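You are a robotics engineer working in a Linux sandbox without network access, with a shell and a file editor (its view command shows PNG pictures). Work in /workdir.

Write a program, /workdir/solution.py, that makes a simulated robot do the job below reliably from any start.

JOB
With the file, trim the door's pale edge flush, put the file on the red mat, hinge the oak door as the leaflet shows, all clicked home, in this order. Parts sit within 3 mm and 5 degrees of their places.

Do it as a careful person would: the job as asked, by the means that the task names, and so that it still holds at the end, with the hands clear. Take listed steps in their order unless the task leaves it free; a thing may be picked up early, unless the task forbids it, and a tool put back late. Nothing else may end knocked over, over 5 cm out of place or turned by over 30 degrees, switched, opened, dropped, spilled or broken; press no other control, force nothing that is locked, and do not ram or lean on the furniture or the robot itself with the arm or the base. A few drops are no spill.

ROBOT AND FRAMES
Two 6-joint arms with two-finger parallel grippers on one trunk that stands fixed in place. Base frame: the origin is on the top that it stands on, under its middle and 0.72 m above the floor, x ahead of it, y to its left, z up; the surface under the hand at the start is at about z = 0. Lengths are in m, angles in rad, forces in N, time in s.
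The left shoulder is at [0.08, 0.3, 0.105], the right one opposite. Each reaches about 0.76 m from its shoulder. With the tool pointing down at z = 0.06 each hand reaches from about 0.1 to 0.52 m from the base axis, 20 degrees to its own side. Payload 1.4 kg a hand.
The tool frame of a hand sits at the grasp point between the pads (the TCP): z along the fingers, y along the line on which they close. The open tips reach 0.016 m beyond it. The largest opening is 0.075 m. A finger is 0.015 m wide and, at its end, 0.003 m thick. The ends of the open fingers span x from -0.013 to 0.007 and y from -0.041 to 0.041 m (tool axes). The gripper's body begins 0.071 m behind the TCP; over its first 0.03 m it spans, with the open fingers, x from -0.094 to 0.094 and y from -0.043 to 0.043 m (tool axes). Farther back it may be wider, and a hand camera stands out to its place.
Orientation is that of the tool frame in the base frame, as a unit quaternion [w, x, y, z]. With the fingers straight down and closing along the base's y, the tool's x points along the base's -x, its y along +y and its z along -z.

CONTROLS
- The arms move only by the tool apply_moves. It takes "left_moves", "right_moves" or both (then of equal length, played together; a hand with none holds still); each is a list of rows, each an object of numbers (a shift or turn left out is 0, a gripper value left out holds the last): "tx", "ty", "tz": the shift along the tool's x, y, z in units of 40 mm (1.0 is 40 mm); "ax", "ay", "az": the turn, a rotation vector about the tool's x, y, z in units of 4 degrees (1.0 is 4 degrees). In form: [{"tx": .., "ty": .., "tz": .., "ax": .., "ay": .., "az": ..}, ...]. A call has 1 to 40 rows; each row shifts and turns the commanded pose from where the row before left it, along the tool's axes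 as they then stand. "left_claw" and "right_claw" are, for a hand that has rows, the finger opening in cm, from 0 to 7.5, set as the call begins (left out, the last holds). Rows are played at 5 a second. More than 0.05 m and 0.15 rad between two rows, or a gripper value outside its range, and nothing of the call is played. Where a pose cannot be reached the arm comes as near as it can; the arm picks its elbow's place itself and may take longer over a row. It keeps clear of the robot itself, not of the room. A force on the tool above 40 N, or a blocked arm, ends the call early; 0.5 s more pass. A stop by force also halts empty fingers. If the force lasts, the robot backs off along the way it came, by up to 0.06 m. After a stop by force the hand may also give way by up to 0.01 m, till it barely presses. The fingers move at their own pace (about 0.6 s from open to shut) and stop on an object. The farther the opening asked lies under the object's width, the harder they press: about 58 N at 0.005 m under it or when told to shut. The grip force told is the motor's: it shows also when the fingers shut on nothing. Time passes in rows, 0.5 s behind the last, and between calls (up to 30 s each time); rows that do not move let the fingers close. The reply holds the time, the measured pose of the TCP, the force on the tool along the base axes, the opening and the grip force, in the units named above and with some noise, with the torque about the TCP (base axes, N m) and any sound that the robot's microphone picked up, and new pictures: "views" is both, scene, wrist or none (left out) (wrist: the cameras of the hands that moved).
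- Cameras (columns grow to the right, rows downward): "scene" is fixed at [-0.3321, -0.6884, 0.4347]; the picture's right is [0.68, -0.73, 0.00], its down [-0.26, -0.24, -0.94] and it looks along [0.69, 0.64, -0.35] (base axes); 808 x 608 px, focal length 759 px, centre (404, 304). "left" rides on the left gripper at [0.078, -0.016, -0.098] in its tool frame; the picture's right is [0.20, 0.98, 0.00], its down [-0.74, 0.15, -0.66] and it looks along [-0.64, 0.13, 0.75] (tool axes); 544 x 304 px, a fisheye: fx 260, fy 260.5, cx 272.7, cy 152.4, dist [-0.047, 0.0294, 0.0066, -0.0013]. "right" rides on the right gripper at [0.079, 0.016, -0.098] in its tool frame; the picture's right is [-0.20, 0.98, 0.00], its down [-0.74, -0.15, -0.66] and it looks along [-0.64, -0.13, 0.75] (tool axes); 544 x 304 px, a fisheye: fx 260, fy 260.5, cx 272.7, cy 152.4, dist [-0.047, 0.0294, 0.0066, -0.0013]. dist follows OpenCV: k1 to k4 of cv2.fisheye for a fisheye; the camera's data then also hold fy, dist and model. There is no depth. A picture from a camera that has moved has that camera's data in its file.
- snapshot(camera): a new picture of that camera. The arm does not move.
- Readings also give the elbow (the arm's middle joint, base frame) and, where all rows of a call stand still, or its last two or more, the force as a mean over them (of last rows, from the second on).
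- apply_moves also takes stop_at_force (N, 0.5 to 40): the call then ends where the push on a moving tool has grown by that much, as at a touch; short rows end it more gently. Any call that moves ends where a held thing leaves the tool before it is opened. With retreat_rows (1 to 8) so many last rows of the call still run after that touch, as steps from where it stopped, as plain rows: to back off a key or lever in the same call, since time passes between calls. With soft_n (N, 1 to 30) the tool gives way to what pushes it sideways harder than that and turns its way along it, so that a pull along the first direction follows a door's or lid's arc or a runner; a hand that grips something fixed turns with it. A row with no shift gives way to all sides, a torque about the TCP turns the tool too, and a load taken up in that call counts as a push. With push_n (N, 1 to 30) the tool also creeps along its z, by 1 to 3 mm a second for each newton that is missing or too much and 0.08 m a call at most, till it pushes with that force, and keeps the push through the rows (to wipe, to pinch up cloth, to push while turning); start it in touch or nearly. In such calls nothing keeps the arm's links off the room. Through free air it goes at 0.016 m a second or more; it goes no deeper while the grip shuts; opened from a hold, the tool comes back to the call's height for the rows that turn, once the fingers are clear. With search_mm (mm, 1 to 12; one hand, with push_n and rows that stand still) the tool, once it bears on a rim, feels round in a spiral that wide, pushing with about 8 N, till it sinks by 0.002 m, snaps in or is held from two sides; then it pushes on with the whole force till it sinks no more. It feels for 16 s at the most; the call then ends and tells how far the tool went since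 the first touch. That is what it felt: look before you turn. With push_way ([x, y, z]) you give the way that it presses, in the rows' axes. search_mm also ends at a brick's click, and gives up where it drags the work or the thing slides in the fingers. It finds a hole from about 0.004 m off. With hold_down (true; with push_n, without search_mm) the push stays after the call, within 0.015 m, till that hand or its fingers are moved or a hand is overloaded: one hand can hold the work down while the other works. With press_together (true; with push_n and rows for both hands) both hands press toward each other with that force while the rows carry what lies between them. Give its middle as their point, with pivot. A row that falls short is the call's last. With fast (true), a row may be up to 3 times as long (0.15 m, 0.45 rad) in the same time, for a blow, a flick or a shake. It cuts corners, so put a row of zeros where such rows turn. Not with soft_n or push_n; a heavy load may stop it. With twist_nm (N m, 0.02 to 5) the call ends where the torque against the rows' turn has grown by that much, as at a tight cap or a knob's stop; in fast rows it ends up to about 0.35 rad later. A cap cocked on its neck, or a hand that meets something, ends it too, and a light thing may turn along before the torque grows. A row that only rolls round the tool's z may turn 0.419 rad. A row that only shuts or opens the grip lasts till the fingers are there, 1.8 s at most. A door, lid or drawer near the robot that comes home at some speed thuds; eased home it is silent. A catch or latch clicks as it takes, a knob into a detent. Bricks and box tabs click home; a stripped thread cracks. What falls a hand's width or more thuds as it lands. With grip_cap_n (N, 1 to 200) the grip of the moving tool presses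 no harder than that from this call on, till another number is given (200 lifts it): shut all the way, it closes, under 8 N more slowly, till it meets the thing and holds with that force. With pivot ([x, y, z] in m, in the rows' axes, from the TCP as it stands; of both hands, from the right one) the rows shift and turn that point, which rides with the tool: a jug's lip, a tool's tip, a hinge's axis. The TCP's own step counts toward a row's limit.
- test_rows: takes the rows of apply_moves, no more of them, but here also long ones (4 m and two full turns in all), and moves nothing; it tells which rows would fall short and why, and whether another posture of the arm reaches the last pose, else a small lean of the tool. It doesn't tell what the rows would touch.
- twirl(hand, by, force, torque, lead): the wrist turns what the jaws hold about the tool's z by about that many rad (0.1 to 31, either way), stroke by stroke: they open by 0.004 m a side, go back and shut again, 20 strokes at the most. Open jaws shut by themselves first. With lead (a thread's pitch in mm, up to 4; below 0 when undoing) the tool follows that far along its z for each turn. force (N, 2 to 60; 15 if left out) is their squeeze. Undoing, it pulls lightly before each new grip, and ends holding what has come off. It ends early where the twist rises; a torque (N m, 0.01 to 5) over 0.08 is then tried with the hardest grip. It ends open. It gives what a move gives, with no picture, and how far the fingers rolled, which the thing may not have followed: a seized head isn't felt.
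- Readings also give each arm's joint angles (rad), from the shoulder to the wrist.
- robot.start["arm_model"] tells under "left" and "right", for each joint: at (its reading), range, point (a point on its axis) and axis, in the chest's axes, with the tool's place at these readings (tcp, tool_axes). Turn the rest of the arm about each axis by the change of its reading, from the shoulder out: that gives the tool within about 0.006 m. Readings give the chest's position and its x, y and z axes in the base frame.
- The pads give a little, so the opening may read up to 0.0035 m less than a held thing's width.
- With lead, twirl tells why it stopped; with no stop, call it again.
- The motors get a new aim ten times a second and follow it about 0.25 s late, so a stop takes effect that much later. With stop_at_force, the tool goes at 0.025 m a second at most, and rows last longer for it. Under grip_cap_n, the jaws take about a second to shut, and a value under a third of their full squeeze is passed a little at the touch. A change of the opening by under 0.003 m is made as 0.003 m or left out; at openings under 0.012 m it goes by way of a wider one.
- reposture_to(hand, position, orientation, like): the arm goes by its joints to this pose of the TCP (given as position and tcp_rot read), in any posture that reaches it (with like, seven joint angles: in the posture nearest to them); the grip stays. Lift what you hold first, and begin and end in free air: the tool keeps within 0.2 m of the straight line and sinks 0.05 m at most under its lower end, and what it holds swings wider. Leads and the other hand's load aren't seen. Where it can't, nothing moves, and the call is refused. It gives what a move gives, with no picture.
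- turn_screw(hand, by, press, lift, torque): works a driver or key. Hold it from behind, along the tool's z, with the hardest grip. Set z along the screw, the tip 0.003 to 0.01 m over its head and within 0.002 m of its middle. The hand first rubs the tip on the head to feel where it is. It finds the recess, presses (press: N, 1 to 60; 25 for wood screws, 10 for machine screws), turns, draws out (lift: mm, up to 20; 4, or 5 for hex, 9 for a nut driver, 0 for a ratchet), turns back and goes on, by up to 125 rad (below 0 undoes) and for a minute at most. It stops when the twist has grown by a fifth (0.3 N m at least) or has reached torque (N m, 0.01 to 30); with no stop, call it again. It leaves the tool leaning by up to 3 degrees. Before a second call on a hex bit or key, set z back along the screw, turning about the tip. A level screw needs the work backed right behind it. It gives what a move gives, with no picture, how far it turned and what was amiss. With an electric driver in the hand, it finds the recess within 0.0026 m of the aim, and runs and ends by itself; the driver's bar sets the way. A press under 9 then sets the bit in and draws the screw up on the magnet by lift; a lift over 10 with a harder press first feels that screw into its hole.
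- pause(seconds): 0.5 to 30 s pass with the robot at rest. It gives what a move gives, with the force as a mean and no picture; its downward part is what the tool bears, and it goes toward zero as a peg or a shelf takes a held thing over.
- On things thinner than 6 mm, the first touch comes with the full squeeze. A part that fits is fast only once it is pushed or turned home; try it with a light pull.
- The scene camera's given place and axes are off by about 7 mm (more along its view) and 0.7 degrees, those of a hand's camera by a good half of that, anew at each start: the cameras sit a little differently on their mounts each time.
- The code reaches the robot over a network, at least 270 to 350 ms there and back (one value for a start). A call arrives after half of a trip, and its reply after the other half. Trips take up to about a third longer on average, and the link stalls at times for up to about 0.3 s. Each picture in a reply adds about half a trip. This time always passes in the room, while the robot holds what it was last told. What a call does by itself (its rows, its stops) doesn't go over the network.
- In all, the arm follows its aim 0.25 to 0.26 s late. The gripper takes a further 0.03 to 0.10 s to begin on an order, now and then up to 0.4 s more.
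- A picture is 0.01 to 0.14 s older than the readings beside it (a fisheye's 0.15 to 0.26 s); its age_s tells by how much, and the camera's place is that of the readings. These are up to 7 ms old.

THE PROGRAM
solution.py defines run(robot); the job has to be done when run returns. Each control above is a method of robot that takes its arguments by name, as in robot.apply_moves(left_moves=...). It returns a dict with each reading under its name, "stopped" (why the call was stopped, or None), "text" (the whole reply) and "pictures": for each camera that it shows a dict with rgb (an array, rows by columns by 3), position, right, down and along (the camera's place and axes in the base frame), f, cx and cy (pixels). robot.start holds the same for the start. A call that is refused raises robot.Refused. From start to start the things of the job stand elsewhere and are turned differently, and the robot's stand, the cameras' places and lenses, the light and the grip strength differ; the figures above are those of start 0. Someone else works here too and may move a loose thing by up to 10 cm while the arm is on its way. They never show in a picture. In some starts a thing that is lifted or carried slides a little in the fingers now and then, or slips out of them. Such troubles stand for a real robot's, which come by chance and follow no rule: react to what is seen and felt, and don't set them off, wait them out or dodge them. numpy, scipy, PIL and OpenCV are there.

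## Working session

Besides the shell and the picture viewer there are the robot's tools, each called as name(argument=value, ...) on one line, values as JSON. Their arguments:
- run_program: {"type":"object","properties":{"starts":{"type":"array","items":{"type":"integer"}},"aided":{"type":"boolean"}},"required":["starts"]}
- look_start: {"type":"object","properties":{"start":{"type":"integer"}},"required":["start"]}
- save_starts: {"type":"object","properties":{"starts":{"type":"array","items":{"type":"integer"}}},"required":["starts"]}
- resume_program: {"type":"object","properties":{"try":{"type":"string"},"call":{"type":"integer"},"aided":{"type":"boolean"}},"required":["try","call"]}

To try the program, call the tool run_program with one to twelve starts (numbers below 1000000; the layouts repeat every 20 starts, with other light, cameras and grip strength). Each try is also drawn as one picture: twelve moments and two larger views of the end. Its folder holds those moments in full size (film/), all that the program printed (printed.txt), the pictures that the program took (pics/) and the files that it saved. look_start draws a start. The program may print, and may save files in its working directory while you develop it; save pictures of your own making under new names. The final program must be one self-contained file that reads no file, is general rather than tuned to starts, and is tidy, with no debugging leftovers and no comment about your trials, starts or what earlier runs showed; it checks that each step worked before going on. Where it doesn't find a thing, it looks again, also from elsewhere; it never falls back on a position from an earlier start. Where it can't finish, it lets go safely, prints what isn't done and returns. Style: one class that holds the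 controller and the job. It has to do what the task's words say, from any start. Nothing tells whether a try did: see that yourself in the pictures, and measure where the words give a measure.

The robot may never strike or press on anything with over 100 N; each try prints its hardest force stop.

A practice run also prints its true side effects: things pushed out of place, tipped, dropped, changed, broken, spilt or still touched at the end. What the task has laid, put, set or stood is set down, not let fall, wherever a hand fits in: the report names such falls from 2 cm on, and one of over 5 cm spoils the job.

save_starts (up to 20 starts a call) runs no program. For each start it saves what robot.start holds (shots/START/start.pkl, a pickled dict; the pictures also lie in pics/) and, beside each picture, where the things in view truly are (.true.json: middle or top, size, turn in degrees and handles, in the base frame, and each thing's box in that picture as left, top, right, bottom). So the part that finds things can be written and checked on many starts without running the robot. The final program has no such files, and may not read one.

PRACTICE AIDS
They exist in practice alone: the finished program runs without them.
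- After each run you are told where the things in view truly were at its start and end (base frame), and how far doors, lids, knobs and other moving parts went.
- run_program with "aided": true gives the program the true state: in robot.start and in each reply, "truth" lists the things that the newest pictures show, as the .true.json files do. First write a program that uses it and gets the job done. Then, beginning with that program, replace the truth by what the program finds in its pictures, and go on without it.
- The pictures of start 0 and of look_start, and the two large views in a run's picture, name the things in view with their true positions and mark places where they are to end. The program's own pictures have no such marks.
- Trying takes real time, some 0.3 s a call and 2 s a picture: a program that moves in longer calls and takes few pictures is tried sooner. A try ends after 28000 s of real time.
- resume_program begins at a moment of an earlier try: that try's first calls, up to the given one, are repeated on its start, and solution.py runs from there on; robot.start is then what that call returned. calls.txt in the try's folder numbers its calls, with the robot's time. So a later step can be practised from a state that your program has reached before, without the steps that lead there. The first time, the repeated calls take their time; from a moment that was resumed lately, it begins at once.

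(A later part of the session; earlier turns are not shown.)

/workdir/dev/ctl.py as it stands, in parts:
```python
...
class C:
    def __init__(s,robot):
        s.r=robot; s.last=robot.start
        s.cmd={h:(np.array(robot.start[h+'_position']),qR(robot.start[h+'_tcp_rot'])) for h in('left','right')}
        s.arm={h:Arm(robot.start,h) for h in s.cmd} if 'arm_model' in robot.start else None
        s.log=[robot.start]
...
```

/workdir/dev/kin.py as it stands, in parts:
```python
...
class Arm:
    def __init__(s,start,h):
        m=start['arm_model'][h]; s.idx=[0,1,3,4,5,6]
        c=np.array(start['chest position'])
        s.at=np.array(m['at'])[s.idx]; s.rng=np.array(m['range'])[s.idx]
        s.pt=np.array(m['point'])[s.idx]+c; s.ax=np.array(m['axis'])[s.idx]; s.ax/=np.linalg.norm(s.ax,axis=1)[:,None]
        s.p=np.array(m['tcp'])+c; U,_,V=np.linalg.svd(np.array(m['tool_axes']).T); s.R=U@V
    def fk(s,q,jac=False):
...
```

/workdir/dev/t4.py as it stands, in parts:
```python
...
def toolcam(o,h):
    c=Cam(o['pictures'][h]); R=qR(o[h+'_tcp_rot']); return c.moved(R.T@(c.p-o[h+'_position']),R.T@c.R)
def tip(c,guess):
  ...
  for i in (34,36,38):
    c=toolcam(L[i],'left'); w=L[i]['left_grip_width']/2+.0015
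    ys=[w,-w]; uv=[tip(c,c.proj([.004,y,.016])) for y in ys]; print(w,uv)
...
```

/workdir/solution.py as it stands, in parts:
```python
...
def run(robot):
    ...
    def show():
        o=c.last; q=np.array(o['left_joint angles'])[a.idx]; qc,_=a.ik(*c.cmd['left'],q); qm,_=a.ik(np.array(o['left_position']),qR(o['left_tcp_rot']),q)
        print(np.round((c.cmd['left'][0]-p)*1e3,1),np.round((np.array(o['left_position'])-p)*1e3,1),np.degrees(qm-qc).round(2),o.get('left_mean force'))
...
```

```bash
cd /workdir/dev
cat > job.py <<'EOF'
"""Files the oak door's edge band flush, puts the file back and fits hinges, pins and covers.

All places are in the board's frame: its origin lies on the table under the board's middle,
x points away from the robot and y to its left.
"""
from types import SimpleNamespace as Record

import cv2
import numpy as np
from scipy.spatial.transform import Rotation

HANDS = ("left", "right")
EX, EY, EZ = np.eye(3)

# The job board and what is fixed on it (m).
BOARD_HALF, BOARD_TOP = (0.175, 0.43), 0.018
MAT_Y, MAT_HALF, MAT_TOP = -0.305, (0.17, 0.118), 0.0205
DOOR_X, DOOR_HALF, DOOR_TOP = -0.05, (0.1, 0.15), 0.05
CUP_X, CUP_Y, CUP_RADIUS = 0.0275, 0.085, 0.0176
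HOLE_X, HOLE_Y, HOLE_RADIUS = 0.018, 0.024, 0.00255

# The gripper in the tool frame: sections (z, x from, x to, thickness) of a finger, and the
# corner of the fingertips that the hand's camera sees.
FINGER = ((0.016, -0.003, 0.006, 0.003), (-0.005, -0.02, 0.006, 0.008), (-0.05, -0.062, 0.006, 0.031),
          (-0.071, -0.085, 0.006, 0.031))
TIP = np.array([0.006, 0.0, 0.016])
LINK_MASSES = (1.47, 0.98, 0.47, 0.4, 0.6)


def turn(vector):
    """Rotation matrix of a rotation vector."""
    return cv2.Rodrigues(np.asarray(vector, float))[0]


def turn_vector(matrix):
    return Rotation.from_matrix(matrix).as_rotvec()


def unit(vector):
    vector = np.asarray(vector, float)
    return vector / (np.linalg.norm(vector, axis=-1, keepdims=True) + 1e-12)


def pose(position=(0, 0, 0), rotation=np.eye(3)):
    matrix = np.eye(4)
    matrix[:3, :3], matrix[:3, 3] = rotation, position
    return matrix


def inverse(frame):
    return pose(-frame[:3, :3].T @ frame[:3, 3], frame[:3, :3].T)


def apply(frame, points):
    return np.asarray(points, float) @ frame[:3, :3].T + frame[:3, 3]


def nudged(frame, twist):
    """The frame shifted by twist[:3] and turned about its own origin by twist[3:]."""
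    return pose(frame[:3, 3] + twist[:3], turn(twist[3:]) @ frame[:3, :3])


def shifted(frame, shift):
    return pose(frame[:3, 3] + shift, frame[:3, :3])


def twist_between(first, second):
    return np.r_[second[:3, 3] - first[:3, 3], turn_vector(second[:3, :3] @ first[:3, :3].T)]


def squared_up(axes):
    left, _, right = np.linalg.svd(np.asarray(axes, float))
    return left @ right


def tool_pose(position, yaw=0.0, pitch=0.0):
    """Fingers down, the camera looking along yaw, then leant forward by pitch (degrees)."""
    rotation = turn(EZ * np.radians(yaw)) @ turn(-EY * np.radians(pitch)) @ np.diag([-1.0, 1.0, -1.0])
    return pose(position, rotation)


def make_view(picture, frame=None):
    if frame is None:
        frame = pose(picture["position"], squared_up(np.array([picture[k] for k in ("right", "down", "along")]).T))
    return Record(rgb=picture["rgb"], frame=frame, dist=picture.get("dist"),
                  focal=np.array([picture["f"], picture.get("fy", picture["f"])]),
                  centre=np.array([picture["cx"], picture["cy"]]))


def lens_factor(dist, angle):
    square = angle * angle
    return 1 + square * (dist[0] + square * (dist[1] + square * (dist[2] + square * dist[3])))


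def project(view, points, frame=None):
    frame = view.frame if frame is None else frame
    local = (np.asarray(points, float) - frame[:3, 3]) @ frame[:3, :3]
    if view.dist is None:
        return local[..., :2] / np.maximum(local[..., 2:], 1e-3) * view.focal + view.centre
    radius = np.hypot(local[..., 0], local[..., 1]) + 1e-12
    angle = np.minimum(np.arctan2(radius, local[..., 2]), 1.5)
    return local[..., :2] * (angle * lens_factor(view.dist, angle) / radius)[..., None] * view.focal + view.centre


def sample(image, pixels, border=0, mode=cv2.INTER_LINEAR):
    pixels = np.asarray(pixels, np.float32)
    return cv2.remap(image, pixels[..., 0], pixels[..., 1], mode, borderValue=border)


def plane_grid(xs, ys, height):
    return np.stack(np.broadcast_arrays(xs[:, None], ys[None, :], height), -1)


def redness(rgb):
    """1 on the red mat, 0 on wood and everything else."""
    rgb = rgb.astype(np.float32) + 4
    ratio = (rgb[..., 0] - 2 * rgb[..., 1] + rgb[..., 2]) / rgb.sum(-1)
    return np.clip((ratio - 0.12) / 0.14, 0, 1)


def line(first, second, step):
    """Points and tangents along a straight edge."""
    first, second = np.array(first, float), np.array(second, float)
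    count = max(1, int(np.linalg.norm(second - first) / step))
    share = (np.arange(count) + 0.5) / count
    return first + share[:, None] * (second - first), np.tile(unit(second - first), (count, 1))


def ring(middle, radius, count):
    """Points and tangents round a level circle."""
    angle = np.arange(count) * 2 * np.pi / count
    return (np.asarray(middle) + radius * np.c_[np.cos(angle), np.sin(angle), 0 * angle],
            np.c_[-np.sin(angle), np.cos(angle), 0 * angle])


def behind_box(eye, points, low, high):
    with np.errstate(all="ignore"):
        first, second = (np.array(low) - eye) / (points - eye), (np.array(high) - eye) / (points - eye)
    enter, leave = np.minimum(first, second).max(1), np.maximum(first, second).min(1)
    return (enter < leave) & (enter < 0.985) & (leave > 0)


def board_edges(eye):
    """The edges of door, board and mat that show from eye: points, tangents and which are the door's."""
    near, far, side = DOOR_X - DOOR_HALF[0], DOOR_X + DOOR_HALF[0], DOOR_HALF[1]
    door = [line((far, -side, DOOR_TOP), (far, side, DOOR_TOP), 0.004)]
    for sign in (1, -1):
        door.append(line((near, sign * side, DOOR_TOP), (far, sign * side, DOOR_TOP), 0.004))
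        door.append(ring((CUP_X, sign * CUP_Y, DOOR_TOP), CUP_RADIUS, 24))
        door += [ring((HOLE_X, sign * CUP_Y + y, DOOR_TOP), HOLE_RADIUS, 8) for y in (HOLE_Y, -HOLE_Y)]
    x, y = BOARD_HALF
    low = [line((x, -0.18, BOARD_TOP), (x, y, BOARD_TOP), 0.006)]
    if eye[1] < y:
        low.append(line((-x, y, BOARD_TOP), (x, y, BOARD_TOP), 0.006))
    if eye[0] > -x:
        low.append(line((-x, -0.18, BOARD_TOP), (-x, y, BOARD_TOP), 0.006))
    corners = [(a * MAT_HALF[0], MAT_Y + b * MAT_HALF[1], MAT_TOP) for a, b in ((1, 1), (1, -1), (-1, -1), (-1, 1))]
    low += [line(corners[i - 1], corners[i], 0.006) for i in range(4)]
    points, tangents = (np.vstack(part) for part in zip(*door, *low))
    of_door = points[:, 2] == DOOR_TOP
    shown = of_door | ~behind_box(eye, points, (near - 0.015, -side - 0.015, 0), (far + 0.015, side + 0.015, 0.056))
    return points[shown], tangents[shown], of_door[shown]


def edge_profiles(view, frame, points, tangents, reach):
    """Colour change across each edge point, in half pixels out to reach; zero where the view is blocked."""
    pixels = project(view, points, frame)
    along = unit(project(view, points + tangents * 1e-4, frame) - pixels)
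    normals = np.c_[-along[:, 1], along[:, 0]]
    steps = np.arange(-reach - 0.5, reach + 0.75, 0.5)
    spots = pixels[:, None] + steps[None, :, None] * normals[:, None]
    colours = sum(sample(view.smooth, spots + k * along[:, None]) for k in (-1, 0, 1)) / 3
    change = np.linalg.norm(colours[:, 2:] - colours[:, :-2], axis=2)
    change[sample(view.blocked, spots, 1, cv2.INTER_NEAREST)[:, 1:-1] > 0] = 0
    return pixels, normals, steps[1:-1], change


def strongest_edges(steps, change, spread):
    """Offset of the likeliest edge in each profile, and whether there is one."""
    rows = np.arange(len(change))
    best = (change * np.exp(-0.5 * (steps / np.reshape(spread, (-1, 1))) ** 2)).argmax(1)
    for _ in range(2):
        best = np.clip(best, 1, len(steps) - 2)
        best += np.stack([change[rows, best + k] for k in (-1, 0, 1)], 1).argmax(1) - 1
    best = np.clip(best, 1, len(steps) - 2)
    before, peak, after = (change[rows, best + k] for k in (-1, 0, 1))
    offset = steps[best] + 0.25 * np.clip((before - after) / np.minimum(before - 2 * peak + after, -1e-9), -2, 2)
    return offset, (peak > 2.5) & (before > 0) & (after > 0) & (peak >= before) & (peak >= after)


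def camera_slopes(view, frame, points, normals):
    """How far each edge point moves across its edge for a twist of the camera."""
    pixels = project(view, points, frame)
    shift = np.stack([((pixels - project(view, points + 1e-6 * axis, frame)) * normals).sum(1) / 1e-6
                      for axis in np.eye(3)], 1)
    return np.hstack([shift, np.cross(points - frame[:3, 3], shift)])


class DoorJob:
    """The controller of both arms and the job that they do."""

    def __init__(self, robot):
        self.robot = robot
        self.reading = robot.start
        self.random = np.random.default_rng(0)
        self.board = np.eye(4)
        self.arms = {hand: self.make_arm(hand) for hand in HANDS}

    # ------------------------------------------------------------------ the arms

    def make_arm(self, hand):
        """An arm's nominal chain, with the errors that pictures will tell.

        They are: the shift of its base (3), joint offsets (6), joint sag (4), the camera's turn (3).
        """
        start = self.robot.start
        model, used = start["arm_model"][hand], [0, 1, 3, 4, 5, 6]
        chest = pose(start["chest position"], squared_up(np.array(start["chest axes"]).T))
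        spread = np.r_[0.02, 0.02, 0.002, [0.03, 0.02, 0.05, 0.03, 0.03, 0.02], [0.003, 0.01, 0.01, 0.02], [0.007] * 3]
        return Record(used=used, at=np.array(model["at"])[used], limits=np.array(model["range"])[used],
                      points=apply(chest, np.array(model["point"])[used]),
                      axes=unit(np.array(model["axis"])[used]) @ chest[:3, :3].T,
                      tool=chest @ pose(model["tcp"], squared_up(np.array(model["tool_axes"]).T)),
                      mount=inverse(self.read_pose(hand)) @ make_view(start["pictures"][hand]).frame,
                      errors=np.zeros(16), doubt=np.diag(spread ** 2), local=np.eye(4), tips=[], sighted=False)

    def read_pose(self, hand):
        w, x, y, z = self.reading[hand + "_tcp_rot"]
        return pose(self.reading[hand + "_position"], Rotation.from_quat([x, y, z, w]).as_matrix())

    def read_joints(self, hand):
        """The joint angles, sharpened by the tool's pose, which is told more finely."""
        arm = self.arms[hand]
        joints = np.array(self.reading[hand + "_joint angles"])[arm.used]
        tool, points, axes = self.chain(arm, joints)
        slopes = np.vstack([np.cross(axes, tool[:3, 3] - points).T / 1e-4, axes.T / 1e-3, np.eye(6) / 1e-3])
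        miss = twist_between(tool, self.read_pose(hand)) / np.repeat([1e-4, 1e-3], 3)
        return joints + np.linalg.lstsq(slopes, np.r_[miss, np.zeros(6)], rcond=None)[0]

    def opening(self, hand):
        return self.reading[hand + "_grip_width"]

    @staticmethod
    def chain(arm, joints):
        """The tool's pose and the joints' points and axes in the base frame."""
        rotation, shift, points, axes = np.eye(3), np.zeros(3), np.empty((6, 3)), np.empty((6, 3))
        for i in range(6):
            points[i], axes[i] = rotation @ arm.points[i] + shift, rotation @ arm.axes[i]
            rotation = rotation @ turn(arm.axes[i] * (joints[i] - arm.at[i]))
            shift = points[i] - rotation @ arm.points[i]
        return pose(shift, rotation) @ arm.tool, points, axes

    def loads(self, arm, joints):
        """Gravity's torque on each joint."""
        tool, points, axes = self.chain(arm, joints)
        middles = np.vstack([(points[1:4] + points[2:5]) / 2, points[4], points[5] + 0.02 * tool[:3, 2]])
        moments = np.cumsum((middles * np.c_[list(LINK_MASSES)])[::-1], 0)[::-1]
        levers = moments - np.cumsum(LINK_MASSES[::-1])[::-1, None] * points[1:]
        return np.r_[0, -9.81 * (axes[1:, 0] * levers[:, 1] - axes[1:, 1] * levers[:, 0])]

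    def true_chain(self, hand, joints):
        """Like chain, but with the arm's errors, in the board's frame."""
        arm = self.arms[hand]
        bent = joints + arm.errors[3:9] + np.r_[0, arm.errors[9:13], 0] * self.loads(arm, joints)
        tool, points, axes = self.chain(arm, bent)
        frame = shifted(inverse(self.board), arm.errors[:3])
        return frame @ tool, apply(frame, points), axes @ frame[:3, :3].T

    def tool(self, hand):
        """Where the tool truly is: the arm's model, and what the last picture added to it."""
        return self.true_chain(hand, self.read_joints(hand))[0] @ self.arms[hand].local

    def mount(self, hand):
        arm = self.arms[hand]
        return pose(TIP, turn(arm.errors[13:])) @ pose(-TIP) @ arm.mount

    def solve(self, hand, target, joints=None):
        """The joint readings that bring the tool to target, or None."""
        arm = self.arms[hand]
        target = target @ inverse(arm.local)
        if joints is None:
            in_base = self.board @ target
            way = in_base[:2, 3] - arm.points[0, :2]
            bearing = np.arctan2(way[1], way[0])
            yaw = np.arctan2(-in_base[0, 1], in_base[1, 1])
            roll = (bearing - yaw + np.pi) % (2 * np.pi) - np.pi
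            joints = np.array([bearing * arm.axes[0, 2], 0.3, 1.6, 1.1, 1.57, -roll * arm.axes[5, 2]])
            joints = np.clip(joints, *arm.limits.T)
        weights = np.repeat([1, 0.2], 3)
        for _ in range(25):
            tool, points, axes = self.true_chain(hand, joints)
            miss = twist_between(tool, target) * weights
            if np.linalg.norm(miss) < 5e-5:
                return joints
            slopes = np.vstack([np.cross(axes, tool[:3, 3] - points).T, axes.T]) * weights[:, None]
            step = np.linalg.solve(slopes.T @ slopes + 2e-5 * np.eye(6), slopes.T @ miss)
            joints = np.clip(joints + step * min(1, 0.5 / np.abs(step).max()), *arm.limits.T)
        return None

    def slack(self, hand, joints):
        """The angle left to the nearest joint limit, or to a stretched elbow."""
        limits = self.arms[hand].limits
        return min(np.minimum(joints - limits[:, 0], limits[:, 1] - joints).min(), joints[2] - 0.3)

    # ------------------------------------------------------------------ moves

    def rows_along(self, hand, path, step):
        """Rows that take the tool from where it is through the joint readings of path."""
        rows, here = [], self.read_pose(hand)
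        for joints in path:
            there = self.chain(self.arms[hand], joints)[0]
            twist = twist_between(here, there)
            count = int(np.ceil(max(np.linalg.norm(twist[:3]) / step, np.linalg.norm(twist[3:]) / 0.14, 1e-6)))
            for i in range(count):
                axes = nudged(here, twist * i / count)[:3, :3].T
                values = np.r_[axes @ twist[:3] / 0.04, np.degrees(axes @ twist[3:]) / 4] / count
                rows.append(dict(zip(("tx", "ty", "tz", "ax", "ay", "az"), values.tolist())))
            here = there
        return rows

    def play(self, hand, rows, claw=None, picture=False, **options):
        """Plays rows, in as many calls as they need; tells whether all of them ran."""
        if claw is not None:
            options[hand + "_claw"] = float(np.clip(claw * 100, 0, 7.5))
        for first in range(0, len(rows), 40):
            views = "wrist" if picture and first + 40 >= len(rows) else "none"
            self.reading = self.robot.apply_moves(**{hand + "_moves": rows[first:first + 40]}, views=views, **options)
            if self.reading["stopped"] or "out of reach" in self.reading["text"]:
                return False
        return True

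    def move(self, hand, *targets, step=0.03, rest=0, **options):
        """Straight moves from target to target."""
        path = [self.read_joints(hand)]
        for target in targets:
            path.append(self.solve(hand, target, path[-1]))
            if path[-1] is None:
                return False
        return self.play(hand, self.rows_along(hand, path[1:], step) + [{}] * rest, **options)

    def swing(self, hand, *stations, rest=0, **options):
        """A move by the joints, through the joint readings of stations."""
        path, here = [], self.read_joints(hand)
        for there in stations:
            count = int(np.ceil(max(np.abs(there - here).max() / 0.09, 1)))
            path += list(np.linspace(here, there, count + 1)[1:])
            here = there
        return self.play(hand, self.rows_along(hand, path, 0.045) + [{}] * rest, **options)

    def settle(self, hand, target, within=0.0005, tries=5):
        """Works the tool to target against the joints' friction; tells by how much it misses."""
        for attempt in range(tries + 1):
            miss = twist_between(self.tool(hand), target)
            off = max(np.linalg.norm(miss[:3]), 0.04 * np.linalg.norm(miss[3:]))
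            if off < within or attempt == tries or not self.move(hand, target):
                return off

    # ------------------------------------------------------------------ seeing where the hands are

    def find_board(self, views):
        """Lays the mat's outline over the red that the views show; tells whether it fits."""
        step, best = 0.004, (0, None)
        xs, ys = np.arange(0.0, 0.64, step), np.arange(-0.7, 0.25, step)
        size = np.round(np.array(MAT_HALF) * 2 / step).astype(int)
        outline = np.pad(np.ones(size, np.float32), 8, constant_values=-3)
        for yaw in np.radians(np.arange(-20, 21, 2)):
            grid = plane_grid(xs, ys, MAT_TOP) @ turn(EZ * yaw).T
            red = np.mean([sample(redness(view.rgb), project(view, grid)) for view in views], 0)
            scores = cv2.GaussianBlur(cv2.matchTemplate(red, outline, cv2.TM_CCORR), (0, 0), 2)
            if scores.max() > best[0]:
                row, column = np.unravel_index(scores.argmax(), scores.shape) + (np.array(outline.shape) - 1) / 2
                middle = np.array([xs[0] + row * step, ys[0] + column * step - MAT_Y, 0])
                best = (scores.max(), pose(turn(EZ * yaw) @ middle, turn(EZ * yaw)))
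        if best[0] < 0.15 * size.prod():
            return False
        self.board = best[1]
        return True

    def gripper_mask(self, view, tool, opening):
        """Where the picture shows the gripper itself or lies outside the lens."""
        rows, columns = np.indices(view.rgb.shape[:2])
        mask = (np.hypot(columns - view.centre[0], rows - view.centre[1]) > 268).astype(np.uint8)
        mask[:2] = mask[-2:] = 1
        hulls = [[(x, y, -0.068) for x in (-0.09, 0.008) for y in np.linspace(-0.06, 0.06, 7)]]
        for sign in (1, -1):
            sections = [[(x, sign * (opening / 2 + y), z) for x in (back, front) for y in (0, thick)]
                        for z, back, front, thick in FINGER]
            hulls += [first + second for first, second in zip(sections, sections[1:])]
        for hull in hulls:
            self.fill_hull(mask, view, apply(tool, hull))
        return mask

    @staticmethod
    def fill_hull(mask, view, points):
        outline = cv2.convexHull(np.round(project(view, points) * 16).astype(np.int32))
        cv2.fillConvexPoly(mask, outline, 1, shift=4)

    @staticmethod
    def find_tip(view, guess):
        """The pixel at the very end of a dark finger, if it stands out from what is behind it."""
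        corner, zoom = np.round(guess).astype(int) - 24, 4
        patch = view.rgb[corner[1]:corner[1] + 48, corner[0]:corner[0] + 48].astype(np.float32)
        patch = cv2.resize(patch, None, fx=zoom, fy=zoom, interpolation=cv2.INTER_CUBIC)
        root = patch[-12:].reshape(-1, 3)
        finger = np.median(root[root[:, 0] <= np.percentile(root[:, 0], 20)], 0)
        behind = np.median(patch[:30].reshape(-1, 3), 0) - finger
        if np.linalg.norm(behind) < 40:
            return None
        dark = ((patch - finger) @ behind / (behind @ behind) < 0.5).astype(np.uint8)
        _, labels, stats, _ = cv2.connectedComponentsWithStats(dark)
        if len(stats) < 2:
            return None
        rows, columns = np.nonzero(labels == 1 + stats[1:, cv2.CC_STAT_AREA].argmax())
        end = rows < rows.min() + 5
        if rows.min() < 8 or np.ptp(columns[end]) > 36:
            return None
        return (np.array([columns[end].mean(), rows.min()]) + 0.5) / zoom - 0.5 + corner

    def calibrate_mount(self, hand, picture):
        """Places the camera on the hand by where it sees the open fingertips."""
        arm = self.arms[hand]
        view = make_view(picture, arm.mount)
        tips = TIP + np.outer((1, -1), EY) * (self.opening(hand) / 2 + 0.0015)
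        found = [self.find_tip(view, pixel) for pixel in project(view, tips)]
        if any(pixel is None for pixel in found):
            return
        frame = arm.mount
        for _ in range(4):
            miss = (project(view, tips, frame) - found).ravel()
            slopes = np.stack([(project(view, tips, shifted(frame, 1e-6 * axis)) - found).ravel() - miss
                               for axis in np.eye(3)], 1) / 1e-6
            frame = shifted(frame, -np.linalg.lstsq(slopes, miss, rcond=None)[0])
        if np.abs(miss).max() < 1.5 and np.linalg.norm(frame[:3, 3] - arm.mount[:3, 3]) < 0.02:
            arm.tips.append(frame[:3, 3])
            arm.mount = pose(np.median(arm.tips, 0), frame[:3, :3])

    def fit_board(self, view, doubt, twist, reaches):
        """Moves the camera until the board's edges lie on those of the picture.

        Returns the camera's twist, its remaining doubt and the share of edge points that agree.
        """
        stiffness = np.linalg.inv(doubt)
        for reach in reaches:
            frame = nudged(view.frame, twist)
            points, tangents, of_door = board_edges(frame[:3, 3])
            pixels, normals, steps, change = edge_profiles(view, frame, points, tangents, reach + 1)
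            offsets, found = strongest_edges(steps, change, reach)
            in_sight = change[:, len(steps) // 2] > 0
            slopes, begun = camera_slopes(view, frame, points, normals), twist
            for _ in range(5):
                miss = slopes @ (twist - begun) - offsets
                weights = (found & in_sight) * np.where(of_door, 4.0, 2.0) / (1 + (5 * miss / reach) ** 2) ** 2
                normal = slopes.T @ (slopes * weights[:, None]) + stiffness
                twist = twist - np.linalg.solve(normal, slopes.T @ (weights * miss) + stiffness @ twist)
        agree = (found & in_sight & (np.abs(miss) < 0.7)).sum() / max(in_sight.sum(), 20)
        return twist, np.linalg.inv(normal), agree

    def rough_twists(self, view, doubt):
        """A few camera twists that lay the board's edges near strong edges of the picture."""
        points, tangents, _ = board_edges(view.frame[:3, 3])
        _, normals, steps, change = edge_profiles(view, view.frame, points, tangents, 60)
        slopes, root = camera_slopes(view, view.frame, points, normals), np.linalg.cholesky(doubt)
        strength = (change ** 2 / (change ** 2 + 8 ** 2)).astype(np.float32)
        draws = self.random.normal(size=(3000, 6))
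        for blur, scatter in ((10, 0.3), (6, 0.15), (4, 0.07), (2, 0.03)):
            blurred = cv2.GaussianBlur(strength, (6 * blur + 1, 1), blur)
            columns = np.clip((draws @ root.T @ slopes.T - steps[0]) * 2, 0, len(steps) - 1).astype(int)
            scores = blurred[np.arange(len(points)), columns].sum(1) - 0.3 * (draws ** 2).sum(1)
            best = draws[np.argsort(-scores)[:40]]
            draws = np.repeat(best, 40, 0) + scatter * self.random.normal(size=(1600, 6))
        return best[::10] @ root.T

    def look(self, hand):
        """A picture from the hand, with the camera placed by the board's edges; the arm learns from it."""
        picture = (self.reading.get("pictures") or {}).get(hand)
        if picture is None:
            picture = self.robot.snapshot(camera=hand)["pictures"][hand]
        self.reading = dict(self.reading, pictures=None)
        arm, joints = self.arms[hand], self.read_joints(hand)
        if len(arm.tips) < 5 and self.opening(hand) > 0.07:
            self.calibrate_mount(hand, picture)
        tool, points, axes = self.true_chain(hand, joints)
        view = make_view(picture, tool @ self.mount(hand))
        view.hand, view.smooth = hand, cv2.GaussianBlur(view.rgb.astype(np.float32), (0, 0), 0.7)
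        view.gripper = self.gripper_mask(view, tool, self.opening(hand))
        view.blocked = cv2.dilate(self.hidden(view, tool), np.ones((9, 9), np.uint8))

        eye = view.frame[:3, 3]
        by_joint = np.vstack([np.cross(axes, eye - points).T, axes.T])
        by_mount = np.vstack([np.cross(tool[:3, :3].T, eye - apply(tool, TIP)).T, tool[:3, :3]])
        slopes = np.hstack([np.eye(6)[:, :3], by_joint, (by_joint * self.loads(arm, joints))[:, 1:5], by_mount])
        doubt = slopes @ arm.doubt @ slopes.T + by_joint @ by_joint.T * 0.002 ** 2 + np.diag([4e-4] * 3 + [1e-3] * 3) ** 2
        if np.trace(doubt[:3, :3]) > 0.004 ** 2:
            fits = [self.fit_board(view, doubt, twist, (9, 6, 4, 3, 2.5)) for twist in self.rough_twists(view, doubt)]
            twist, left, view.agree = max(fits, key=lambda fit: fit[2])
        else:
            twist, left, view.agree = self.fit_board(view, doubt, np.zeros(6), (7, 4, 3, 2.5))
        view.twist, view.doubt = twist, doubt
        if view.agree > (0.35 if arm.sighted else 0.6):
            gain = arm.doubt @ slopes.T @ np.linalg.inv(doubt)
            arm.errors = arm.errors + gain @ twist
            arm.doubt = arm.doubt - gain @ (doubt - left) @ gain.T
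            arm.sighted, view.frame, view.doubt = True, nudged(view.frame, twist), left
        view.tool = view.frame @ inverse(self.mount(hand))
        arm.local = inverse(self.true_chain(hand, joints)[0]) @ view.tool
        return view

    def hidden(self, view, tool):
        return view.gripper.copy()
EOF
cat > util.py <<'EOF'
import pickle, cv2, numpy as np
from job import *
np.set_printoptions(linewidth=200,suppress=True,precision=2)
def save(f,im): cv2.imwrite('/workdir/pics/'+f,np.ascontiguousarray(im[...,::-1] if im.ndim==3 else im))
def grid(ims,cols):
    h=max(i.shape[0] for i in ims); w=max(i.shape[1] for i in ims); r=(len(ims)+cols-1)//cols
    M=np.zeros((h*r,w*cols,3),np.uint8)
    for k,i in enumerate(ims): M[k//cols*h:k//cols*h+i.shape[0],k%cols*w:k%cols*w+i.shape[1]]=i if i.ndim==3 else i[...,None]
    return M
def load(f): return pickle.load(open(f,'rb'))
def start(s): return load(f'/workdir/shots/{s}/start.pkl')
def true_board(s):
    import json
    return np.array([t for t in json.load(open(f'/workdir/shots/{s%20}/pics/000_scene.true.json'))['things'] if 'board' in t['name']][0]['centre'][:2]+[0])
def big(view,scale=1,gamma=1):
    return cv2.resize((255*(view.rgb/255.)**gamma).astype(np.uint8),None,fx=scale,fy=scale,interpolation=cv2.INTER_CUBIC)
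def dots(im,view,P,scale=1,col=(0,255,0),r=1):
    for u in (project(view,P)+.5)*scale-.5:
        if abs(u).max()<1e4: cv2.circle(im,tuple(np.round(u*8).astype(int).tolist()),int(r*8),col,-1,cv2.LINE_AA,3)
    return im
def lines(im,view,Ls,scale=1,col=(0,255,0)):
    for L in Ls:
        uv=(project(view,L)+0.5)*scale-0.5
        cv2.polylines(im,[np.round(np.clip(uv,-5000,5000)*8).astype(np.int32)],False,col,1,cv2.LINE_AA,3)
    return im
def outline(im,mask,scale=1,col=(0,255,255)):
    m=cv2.resize(mask.astype(np.uint8),None,fx=scale,fy=scale,interpolation=cv2.INTER_NEAREST)
    cv2.drawContours(im,cv2.findContours(m,cv2.RETR_LIST,cv2.CHAIN_APPROX_NONE)[0],-1,col,1); return im
EOF
cat > t6.py <<'EOF'
from util import *
import time
E=[]
for s in list(range(20))+[20,24,25,30,35,40,44]:
    st=start(s); j=DoorJob(Record(start=st)); ok=j.find_board([make_view(st['pictures'][c]) for c in('scene',)])
    E.append(np.r_[s,ok,(j.board[:2,3]-true_board(s)[:2])*1e3,np.degrees(turn_vector(j.board[:3,:3])[2])])
print(np.array(E).T.round(0).astype(int))
ims=[]
for run in('004_start26','004_start6','004_start1'):
    L=load(f'../runs/{run}/log.pkl'); j=DoorJob(Record(start=L[0])); j.find_board([make_view(L[0]['pictures']['scene'])])
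    out={h:[] for h in HANDS}; t=time.time()
    for i,o in enumerate(L[1:]):
        if not o['pictures']: continue
        h=list(o['pictures'])[0]; j.reading=o; p0=j.true_chain(h,j.read_joints(h))[0]; v=j.look(h)
        out[h].append((v.agree*100,np.linalg.norm(v.tool[:3,3]-p0[:3,3])*1e3))
        if i in(2,30): ims.append(outline(dots(big(v),v,board_edges(v.frame[:3,3])[0]),v.gripper)[::-1,::-1])
    for h in HANDS: print(run,h,np.array(out[h]).T[0].astype(int),'\n     ',np.array(out[h]).T[1].round(1),np.array(j.arms[h].tips).std(0)*1e3,len(j.arms[h].tips))
    print(time.time()-t)
save('a.png',grid(ims,3))
EOF
python3 t6.py
```

```text
[[   0    1    2    3    4    5    6    7    8    9   10   11   12   13   14   15   16   17   18   19   20   24   25   30   35   40   44]
 [   1    1    1    1    1    1    1    1    1    1    1    1    1    1    1    1    1    1    1    1    1    1    1    1    1    1    1]
 [  10    5    7  -11    3  -31  -84   -7   49   17   -6   56   89  -63  -17  -13 -111    3   78  -17  -10  -91  -13   -9 -118  -22  -93]
 [   8   13   21   -3   -9   -3  -51    9  -63    5    8  -41   55  -33   -1    3  -84   19   33  -17    8  -54    5    0  -49  -17  -62]
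 [   2    0    0    0    0    2   16    0  -12    0    2   -8  -14    8    0    0   20    0  -20    0    2   14    0    2   16    2   16]]
004_start26 left [97 89 97 85 98 94 92 89 86 85 95 91 96 89 93 90 85 97 97 84 92 95 84 91] 
      [16.6  2.9  2.3  2.   2.   2.   1.3  1.   0.9  1.3  1.7  2.1  1.4  1.6  0.4  0.7  1.8  1.3  0.7  1.2  1.2  1.4  1.4  2.1] [0.04 0.03 0.1 ] 5
004_start26 right [82 79 93 89 86 90 86 97 90 91 88 87 75 90 94 90 91 96 87 76 92 94 83 87] 
      [15.5  1.8  1.6  1.1  1.1  1.6  2.   1.4  0.8  1.7  0.8  0.7  1.2  0.5  0.9  1.   1.6  1.3  1.6  1.   0.9  0.5  1.8  0.5] [0.12 0.02 0.16] 5
1.4319195747375488
004_start6 left [28 35 34 41 36 26 27 32 27 24 38 36 34 26 37 37 39 34 35 26 23 33 26 35] 
      [0. 0. 0. 0. 0. 0. 0. 0. 0. 0. 0. 0. 0. 0. 0. 0. 0. 0. 0. 0. 0. 0. 0. 0.] [0.12 0.03 0.14] 5
004_start6 right [24 22 20 21 22 20 25 20 24 22 26 18 23 16 26 17 23 22 18 24 18 20 25 27] 
      [0. 0. 0. 0. 0. 0. 0. 0. 0. 0. 0. 0. 0. 0. 0. 0. 0. 0. 0. 0. 0. 0. 0. 0.] [0.09 0.07 0.16] 5
6.239400386810303
004_start1 left [98 80 95 86 96 92 91 79 86 85 81 92 88 89 87 89 90 89 91 94 83 79 96 85] 
      [15.3  2.9  2.   2.1  2.   1.9  1.3  1.1  1.2  0.6  1.3  1.7  2.2  1.1  1.5  0.4  0.9  1.6  0.8  0.7  1.1  1.2  0.7  1.9] [0.12 0.03 0.08] 5
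004_start1 right [87 82 78 92 88 93 92 87 89 89 87 94 90 89 91 89 78 91 89 92 95 86 88 94] 
      [15.8  3.3  0.9  0.6  3.   2.2  1.7  1.5  3.4  1.3  2.7  1.   0.9  2.2  1.   0.9  0.7  0.5  0.7  0.7  0.8  0.8  2.1  1.6] [0.03 0.05 0.11] 5
1.3827438354492188
```

View /workdir/pics/a.png

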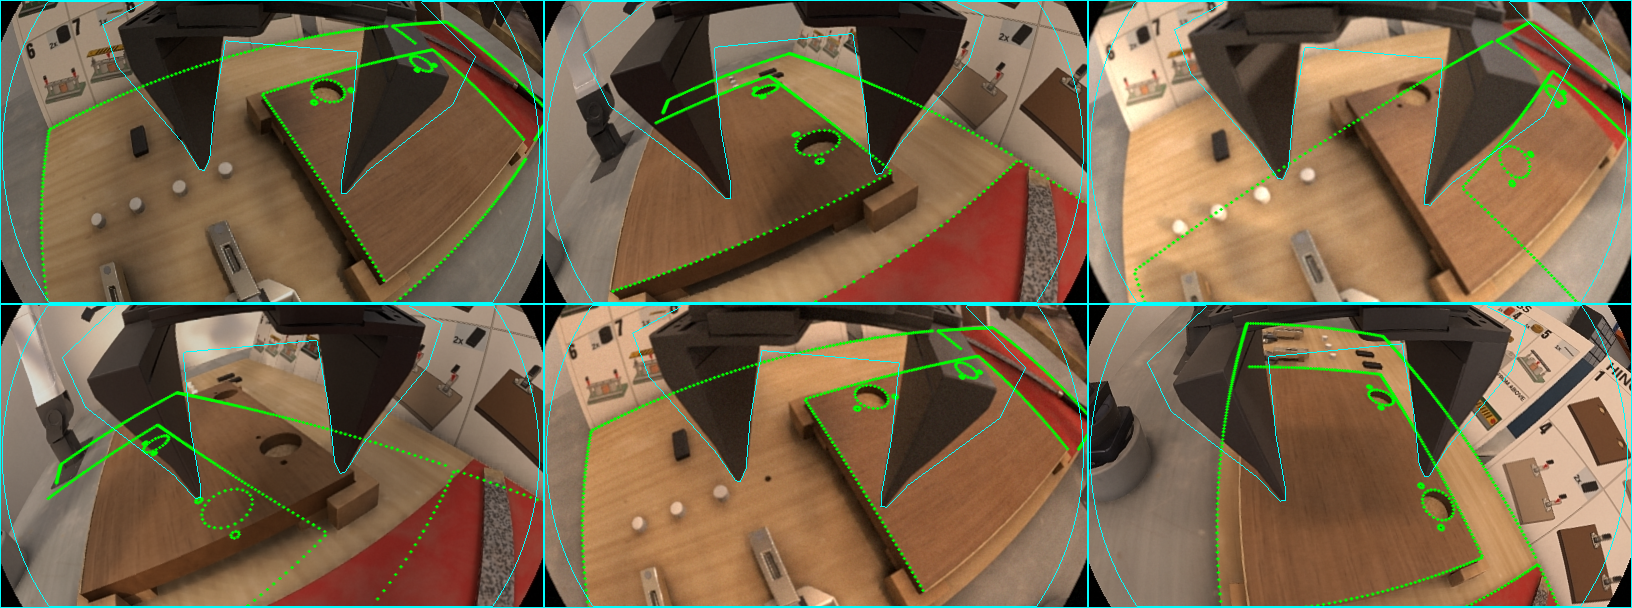

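```bash
cd /workdir/dev; python3 - <<'EOF'
import re
s=open('job.py').read()
s=s.replace("red = np.mean([sample(redness(view.rgb), project(view, grid)) for view in views], 0)","red = np.max([sample(redness(view.rgb), project(view, grid)) for view in views], 0)")
s=s.replace("""(-0.05, -0.062, 0.006, 0.031),
          (-0.071, -0.085, 0.006, 0.031))""","""(-0.043, -0.054, 0.006, 0.027),
          (-0.072, -0.085, 0.006, 0.016))""")
s=s.replace("(x, y, -0.068) for x in (-0.09, 0.008) for y in np.linspace(-0.06, 0.06, 7)","(x, y, -0.072) for x in (-0.09, 0.008) for y in np.linspace(-0.05, 0.05, 7)")
s+='''
    def get_bearings(self):
        """Finds the board, and lets each arm learn its errors from a few looks at it."""
        start = self.robot.start
        views = [make_view(start["pictures"][camera]) for camera in ("scene", "right")]
        self.move("right", tool_pose((0.3, -0.3, 0.22), 0, 15), rest=2, picture=True)
        views.append(make_view(self.reading["pictures"]["right"]))
        if not self.find_board(views):
            return False
        for hand, side in (("right", -1), ("left", 1)):
            for x, y, z, yaw, pitch in ((-0.05, 0.13, 0.2, -15, 15), (-0.1, 0.13, 0.13, -70, 10), (-0.03, 0.12, 0.12, 20, 20),
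                                        (-0.08, 0.25, 0.13, 0, 0)):
                joints = self.solve(hand, tool_pose((x, side * y, z), side * yaw, pitch))
                if joints is not None:
                    self.swing(hand, joints, rest=2, picture=True)
                    self.look(hand)
            self.park(hand)
        return all(arm.sighted for arm in self.arms.values())

    def park(self, hand):
        side = 1 if hand == "left" else -1
        self.swing(hand, self.solve(hand, inverse(self.board) @ tool_pose((0.26, side * 0.42, 0.18), side * 20, 5)))
'''
open('job.py','w').write(s)
EOF
cat > exp.py <<'EOF'
import os, time, glob
from util import *
class Spy:
    """counts calls, keeps replies"""
    def __init__(s,robot,n=0): s.r=robot; s.start=robot.start; s.Refused=robot.Refused; s.n=n; s.job=None; s.last=robot.start
    def __getattr__(s,name):
        f=getattr(s.r,name)
        def g(**k):
            o=f(**k); s.n+=1; s.last=o
            if 'truth' in o and o.get('pictures'): s.truth=o['truth']
            return o
        return g
class Exp(DoorJob):
    def __init__(s,robot,resume=None):
        if resume:
            s.__dict__.update(load(resume)); n=s.robot; s.robot=Spy(robot,n[0]); s.robot.start=n[1]; s.nv=1000
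        else:
            super().__init__(Spy(robot)); s.nv=0
            s.num=int(os.getcwd().split('start')[1].split('_')[0]); s.origin=true_board(s.num)
    def checkpoint(s,name):
        d=dict(s.__dict__); d['robot']=(s.robot.n,s.robot.start); pickle.dump(d,open(f'ck_{name}.pkl','wb')); print('checkpoint',name,'call',s.robot.n)
    def look(s,hand,*a,**k):
        v=super().look(hand,*a,**k); s.nv+=1
        d=Record(**{k:x for k,x in vars(v).items() if k not in('smooth',)}); d.truth=getattr(s.robot,'truth',None); d.origin=s.origin; d.opening=s.opening(hand); d.call=s.robot.n
        pickle.dump(d,open(f'v{s.nv:03d}.pkl','wb'))
        return v
    def shot(s,hand,T,tag='',**k):
        q=s.solve(hand,T)
        if q is None: print('unreachable',tag); return
        s.swing(hand,q,rest=2,picture=True,**k); v=s.look(hand); print('view',s.nv,tag,round(v.agree,2),(v.twist[:3]*1e3).round(1)); return v
    def things(s,name):
        return [(np.round((np.array(t['centre'])-s.origin)*1e3).astype(int).tolist(),t['yaw'],t['tilt']) for t in s.robot.truth if name in t['name'] and 'leaf' not in t['name']]
    def tell(s,hand,tag,T=None):
        o=s.reading; t=s.tool(hand)
        txt=[l[:230] for l in o['text'].split('\n') if not l.startswith(('left_','right_','chest','time','left joints','right joints'))]
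        print(s.robot.n,tag,(t[:3,3]*1e3).round(1) if T is None else ('miss',(twist_between(T,t)*[1e3,1e3,1e3,57.3,57.3,57.3]).round(1).tolist()),'F',o.get(hand+'_mean force',o[hand+'_force']),'w',o[hand+'_grip_width'],o[hand+'_gripper_force'],o['stopped'] or '',*txt)
EOF
cat > ../solution.py <<'EOF'
import sys; sys.path.insert(0,'/workdir/dev')
from exp import *
def run(robot):
    j=Exp(robot); print(j.get_bearings(),(j.board[:3,3]-j.origin)*1e3); j.checkpoint('cal')
    h='left'
    if j.num==26:
        for yaw,pitch,dx,dy in ((0,0,0,0),(0,-15,-.03,0),(-45,20,0,0),(-90,25,0,0),(-90,-10,0,0),(60,20,0,0),(90,25,0,0),(0,30,-.02,0)):
            j.shot(h,tool_pose((-.09+dx,.235,.068),yaw,pitch),'hinge')
        for yaw,pitch in ((0,0),(-60,30),(0,35)): j.shot(h,tool_pose((.06,.26,.055),yaw,pitch),'cover')
        T=tool_pose((-.06,.08,.1),-30,10); j.shot(h,T)
        for d in ((0,0,0),(2,0,0),(0,0,0),(0,2,0),(0,0,0),(0,0,-2),(0,0,0),(1,-1,0)):
            T2=shifted(T,np.array(d)*1e-3)
            for k in range(4): j.move(h,T2); j.tell(h,str(d),T2)
    else:
        j.shot(h,tool_pose((-.05,.05,.13),0,10),'pose')
        for opening,yaw in ((.075,0),(.02,-90),(.075,-90)):
            j.shot(h,tool_pose((-.07,.1,.14),yaw,0),'pose',claw=opening); T=j.tool(h); print(T.round(4).tolist())
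            v=j.shot('right',tool_pose((-.07,-.08,.13),90,45),'other'); pickle.dump(T,open(f'T{j.nv}.pkl','wb'))
        j.park(h)
        for p,yaw,pitch in (((-.16,-.05,.075),30,30),((-.16,-.1,.075),0,25),((-.13,-.39,.06),30,0),((-.1,-.37,.06),-50,20),((.1,-.25,.06),-50,20)): j.shot('right',tool_pose(p,yaw,pitch),'edge/file')
EOF
```

```text
(no output)
```

run_program(starts=[26,46], aided=true)

```text
start 26: the program ran to its end; ended at 114 s after 55 calls; force stops 0; side effects: none; picture: runs/007_start26/film.png
truly, at the start (base frame, m): file middle [0.369, -0.275, 0.028], turned 30.0 degrees; small oak door middle [0.319, 0.03, 0.041], turned -90.0 degrees; red mat top [0.369, -0.275, 0.021], turned -90.0 degrees; cup hinge middle [0.275, 0.265, 0.023], turned -90.0 degrees; cup hinge middle [0.275, 0.365, 0.023], turned -90.0 degrees; expanding pin middle [0.369, 0.24, 0.017], turned -90.0 degrees; expanding pin middle [0.369, 0.285, 0.017], turned -90.0 degrees; arm cover middle [0.444, 0.265, 0.019], turned -90.0 degrees; expanding pin middle [0.369, 0.33, 0.017], turned -90.0 degrees; expanding pin middle [0.369, 0.375, 0.017], turned -90.0 degrees; arm cover middle [0.444, 0.315, 0.019], turned -90.0 degrees; press leaflet middle [0.644, 0.255, 0.133], turned -90.0 degrees; hinge leaflet middle [0.644, -0.195, 0.133], turned -90.0 degrees; door job board middle [0.369, 0.03, 0.021], turned -90.0 degrees
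truly, at the end (base frame, m): file middle [0.369, -0.275, 0.028], turned 30.0 degrees; small oak door middle [0.319, 0.029, 0.041], turned -90.0 degrees; red mat top [0.369, -0.275, 0.021], turned -90.0 degrees; cup hinge middle [0.275, 0.265, 0.023], turned -90.0 degrees; cup hinge middle [0.275, 0.365, 0.023], turned -90.0 degrees; expanding pin middle [0.369, 0.24, 0.017], turned -90.0 degrees; expanding pin middle [0.369, 0.285, 0.017], turned -90.0 degrees; arm cover middle [0.444, 0.265, 0.019], turned -90.0 degrees; expanding pin middle [0.369, 0.33, 0.017], turned -90.0 degrees; expanding pin middle [0.369, 0.375, 0.017], turned -90.0 degrees; arm cover middle [0.445, 0.314, 0.019], turned -90.0 degrees; door job board middle [0.369, 0.03, 0.021], turned -90.0 degrees; press leaflet middle [0.644, 0.255, 0.133], turned -90.0 degrees; hinge leaflet middle [0.644, -0.195, 0.133], turned -90.0 degrees
 [-0.8, -0.1, 0.2, -0.1, 0.1, 0.0]) F [-1.0, -0.3, -0.9] w 0.075 0.1 
29 (2, 0, 0) ('miss', [0.2, 0.1, 0.4, -0.1, 0.0, 0.1]) F [-2.1, 1.2, -0.3] w 0.075 0.1 
30 (2, 0, 0) ('miss', [0.4, 0.0, -0.3, 0.3, -0.2, -0.0]) F [-0.5, 0.4, 0.2] w 0.075 0.2 
31 (2, 0, 0) ('miss', [0.1, -0.2, -0.2, -0.0, 0.0, 0.1]) F [0.1, 0.8, -0.3] w 0.075 0.1 
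32 (0, 0, 0) ('miss', [2.0, -0.5, -0.1, -0.0, 0.0, -0.0]) F [0.4, -0.8, 0.2] w 0.075 0.0 
33 (0, 0, 0) ('miss', [1.3, -0.7, -0.2, 0.0, 0.1, -0.1]) F [0.1, -0.2, 1.1] w 0.075 0.1 
34 (0, 0, 0) ('miss', [-0.8, 0.5, -1.6, 0.3, 0.3, 0.3]) F [2.0, -0.4, 0.2] w 0.075 0.0 
35 (0, 0, 0) ('miss', [-0.6, 0.8, -1.5, 0.2, 0.3, -0.0]) F [0.1, -0.2, -1.1] w 0.075 0.1 
36 (0, 2, 0) ('miss', [-0.2, -1.5, 1.2, -0.1, -0.3, -0.0]) F [0.4, -0.4, -0.3] w 0.075 0.1 
37 (0, 2, 0) ('miss', [-0.4, -0.1, 0.6, -0.1, -0.2, 0.1]) F [0.2, 0.0, 0.5] w 0.075 0.0 
38 (0, 2, 0) ('miss', [-0.6, -0.0, 0.5, -0.0, -0.1, 0.1]) F [-0.2, 0.3, 0.3] w 0.075 0.1 
39 (0, 2, 0) ('miss', [-0.4, 0.3, 0.5, -0.0, -0.1, 0.2]) F [-1.3, 0.7, -0.3] w 0.075 0.0 
40 (0, 0, 0) ('miss', [-0.8, 1.4, 0.5, 0.0, -0.2, -0.3]) F [0.2, 0.3, 0.3] w 0.075 0.0 
41 (0, 0, 0) ('miss', [1.0, 0.2, -0.7, 0.1, 0.3, -0.1]) F [0.0, -0.3, -0.6] w 0.075 0.1 
42 (0, 0, 0) ('miss', [1.3, -0.8, -0.2, -0.0, 0.0, -0.1]) F [0.6, -0.8, -0.7] w 0.075 0.0 
43 (0, 0, 0) ('miss', [0.8, -1.3, -0.4, -0.0, 0.1, 0.3]) F [-0.6, -0.4, 0.2] w 0.075 0.1 
44 (0, 0, -2) ('miss', [-0.5, 0.4, -0.2, 0.2, 0.4, -0.0]) F [0.0, -0.8, 1.6] w 0.075 0.1 
45 (0, 0, -2) ('miss', [-0.4, 0.6, -0.7, -0.1, -0.1, -0.0]) F [0.2, -0.4, 1.1] w 0.075 0.0 
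46 (0, 0, -2) ('miss', [-0.5, 0.6, -0.6, -0.1, -0.1, -0.0]) F [1.0, -0.3, 0.4] w 0.075 0.1 
47 (0, 0, -2) ('miss', [-0.5, 0.5, -0.6, -0.1, -0.1, -0.0]) F [0.1, -1.0, -0.8] w 0.075 0.1 
48 (0, 0, 0) ('miss', [-0.2, -0.1, 2.2, -0.1, -0.1, -0.1]) F [-0.6, 0.9, -1.1] w 0.075 0.1 
49 (0, 0, 0) ('miss', [0.0, -0.1, 2.0, -0.1, -0.1, -0.0]) F [0.2, -0.5, 0.3] w 0.075 0.0 
50 (0, 0, 0) ('miss', [1.2, -0.6, 2.0, -0.2, -0.3, -0.0]) F [0.1, 0.1, 0.9] w 0.075 0.0 
51 (0, 0, 0) ('miss', [-0.3, -0.8, -0.0, -0.2, -0.2, 0.3]) F [1.2, 0.0, 0.6] w 0.075 0.0 
52 (1, -1, 0) ('miss', [-1.6, 1.7, -2.7, 0.3, 0.5, 0.2]) F [0.0, 0.9, -0.1] w 0.075 0.0 
53 (1, -1, 0) ('miss', [-0.0, 0.8, -1.0, 0.2, 0.2, -0.1]) F [-0.8, 0.3, -0.8] w 0.075 0.1 
54 (1, -1, 0) ('miss', [-0.2, -0.2, -0.5, 0.1, 0.1, -0.3]) F [-0.8, 0.8, -1.2] w 0.075 0.1 
55 (1, -1, 0) ('miss', [0.3, -0.3, -0.3, 0.0, 0.0, 0.1]) F [0.0, 0.7, 0.0] w 0.075 0.0

start 46: the program ran to its end; ended at 82 s after 24 calls; force stops 0; side effects: none; picture: runs/007_start46/film.png
truly, at the start (base frame, m): file middle [0.369, -0.275, 0.028], turned 30.0 degrees; small oak door middle [0.319, 0.03, 0.041], turned -90.0 degrees; red mat top [0.369, -0.275, 0.021], turned -90.0 degrees; cup hinge middle [0.275, 0.265, 0.023], turned -90.0 degrees; cup hinge middle [0.275, 0.365, 0.023], turned -90.0 degrees; expanding pin middle [0.369, 0.24, 0.017], turned -90.0 degrees; expanding pin middle [0.369, 0.285, 0.017], turned -90.0 degrees; arm cover middle [0.444, 0.265, 0.019], turned -90.0 degrees; expanding pin middle [0.369, 0.33, 0.017], turned -90.0 degrees; expanding pin middle [0.369, 0.375, 0.017], turned -90.0 degrees; arm cover middle [0.444, 0.315, 0.019], turned -90.0 degrees; press leaflet middle [0.644,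 0.255, 0.133], turned -90.0 degrees; hinge leaflet middle [0.644, -0.195, 0.133], turned -90.0 degrees; door job board middle [0.369, 0.03, 0.021], turned -90.0 degrees
truly, at the end (base frame, m): file middle [0.369, -0.275, 0.028], turned 30.0 degrees; small oak door middle [0.319, 0.029, 0.041], turned -90.0 degrees; red mat top [0.369, -0.275, 0.021], turned -90.0 degrees; cup hinge middle [0.275, 0.265, 0.023], turned -90.0 degrees; cup hinge middle [0.275, 0.365, 0.023], turned -90.0 degrees; expanding pin middle [0.369, 0.24, 0.017], turned -90.0 degrees; expanding pin middle [0.369, 0.285, 0.017], turned -90.0 degrees; arm cover middle [0.444, 0.265, 0.019], turned -90.0 degrees; expanding pin middle [0.369, 0.33, 0.017], turned -90.0 degrees; expanding pin middle [0.369, 0.375, 0.017], turned -90.0 degrees; arm cover middle [0.444, 0.315, 0.019], turned -90.0 degrees; hinge leaflet middle [0.644, -0.195, 0.133], turned -90.0 degrees; door job board middle [0.369, 0.03, 0.021], turned -90.0 degrees; press leaflet middle [0.644, 0.255, 0.133], turned -90.0 degrees; rough pine batten middle [0.86, -0.332, 0.014], turned 90.0 degrees; white spirit bottle middle [0.81, 0.01, 0.122], turned 70.0 degrees
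True [-5.95  3.69  0.  ]
checkpoint cal call 11
view 9 pose 0.89 [ 0.7  0.6 -1. ]
view 10 pose 0.86 [ 0.3 -0.1  0. ]
[[-0.9999, -0.0087, 0.007, -0.0639], [-0.0086, 0.9999, 0.0095, 0.0989], [-0.0071, 0.0095, -0.9999, 0.1377], [0.0, 0.0, 0.0, 1.0]]
view 11 other 0.88 [ 1.  -3.  -0.3]
view 12 pose 0.93 [ 0.2  0.9 -0.3]
[[-0.0045, 1.0, -0.0032, -0.0705], [1.0, 0.0046, 0.0062, 0.102], [0.0062, -0.0032, -1.0, 0.139], [0.0, 0.0, 0.0, 1.0]]
view 13 other 0.82 [ 0.8 -1.6  0.3]
view 14 pose 0.94 [ 0.2  0.7 -0.2]
[[-0.0001, 1.0, 0.0002, -0.0707], [1.0, 0.0001, -0.0004, 0.1008], [-0.0004, 0.0002, -1.0, 0.1392], [0.0, 0.0, 0.0, 1.0]]
view 15 other 0.85 [ 0.6 -1.1  0.1]
view 16 edge/file 0.87 [ 0.5 -0.2 -1.2]
view 17 edge/file 0.83 [ 0.4 -0.1 -1.1]
view 18 edge/file 0.9 [0.8 1.1 0.5]
view 19 edge/file 0.81 [ 0.2  0.8 -0.2]
view 20 edge/file 0.85 [ 1.2 -0.6 -0.3]
```

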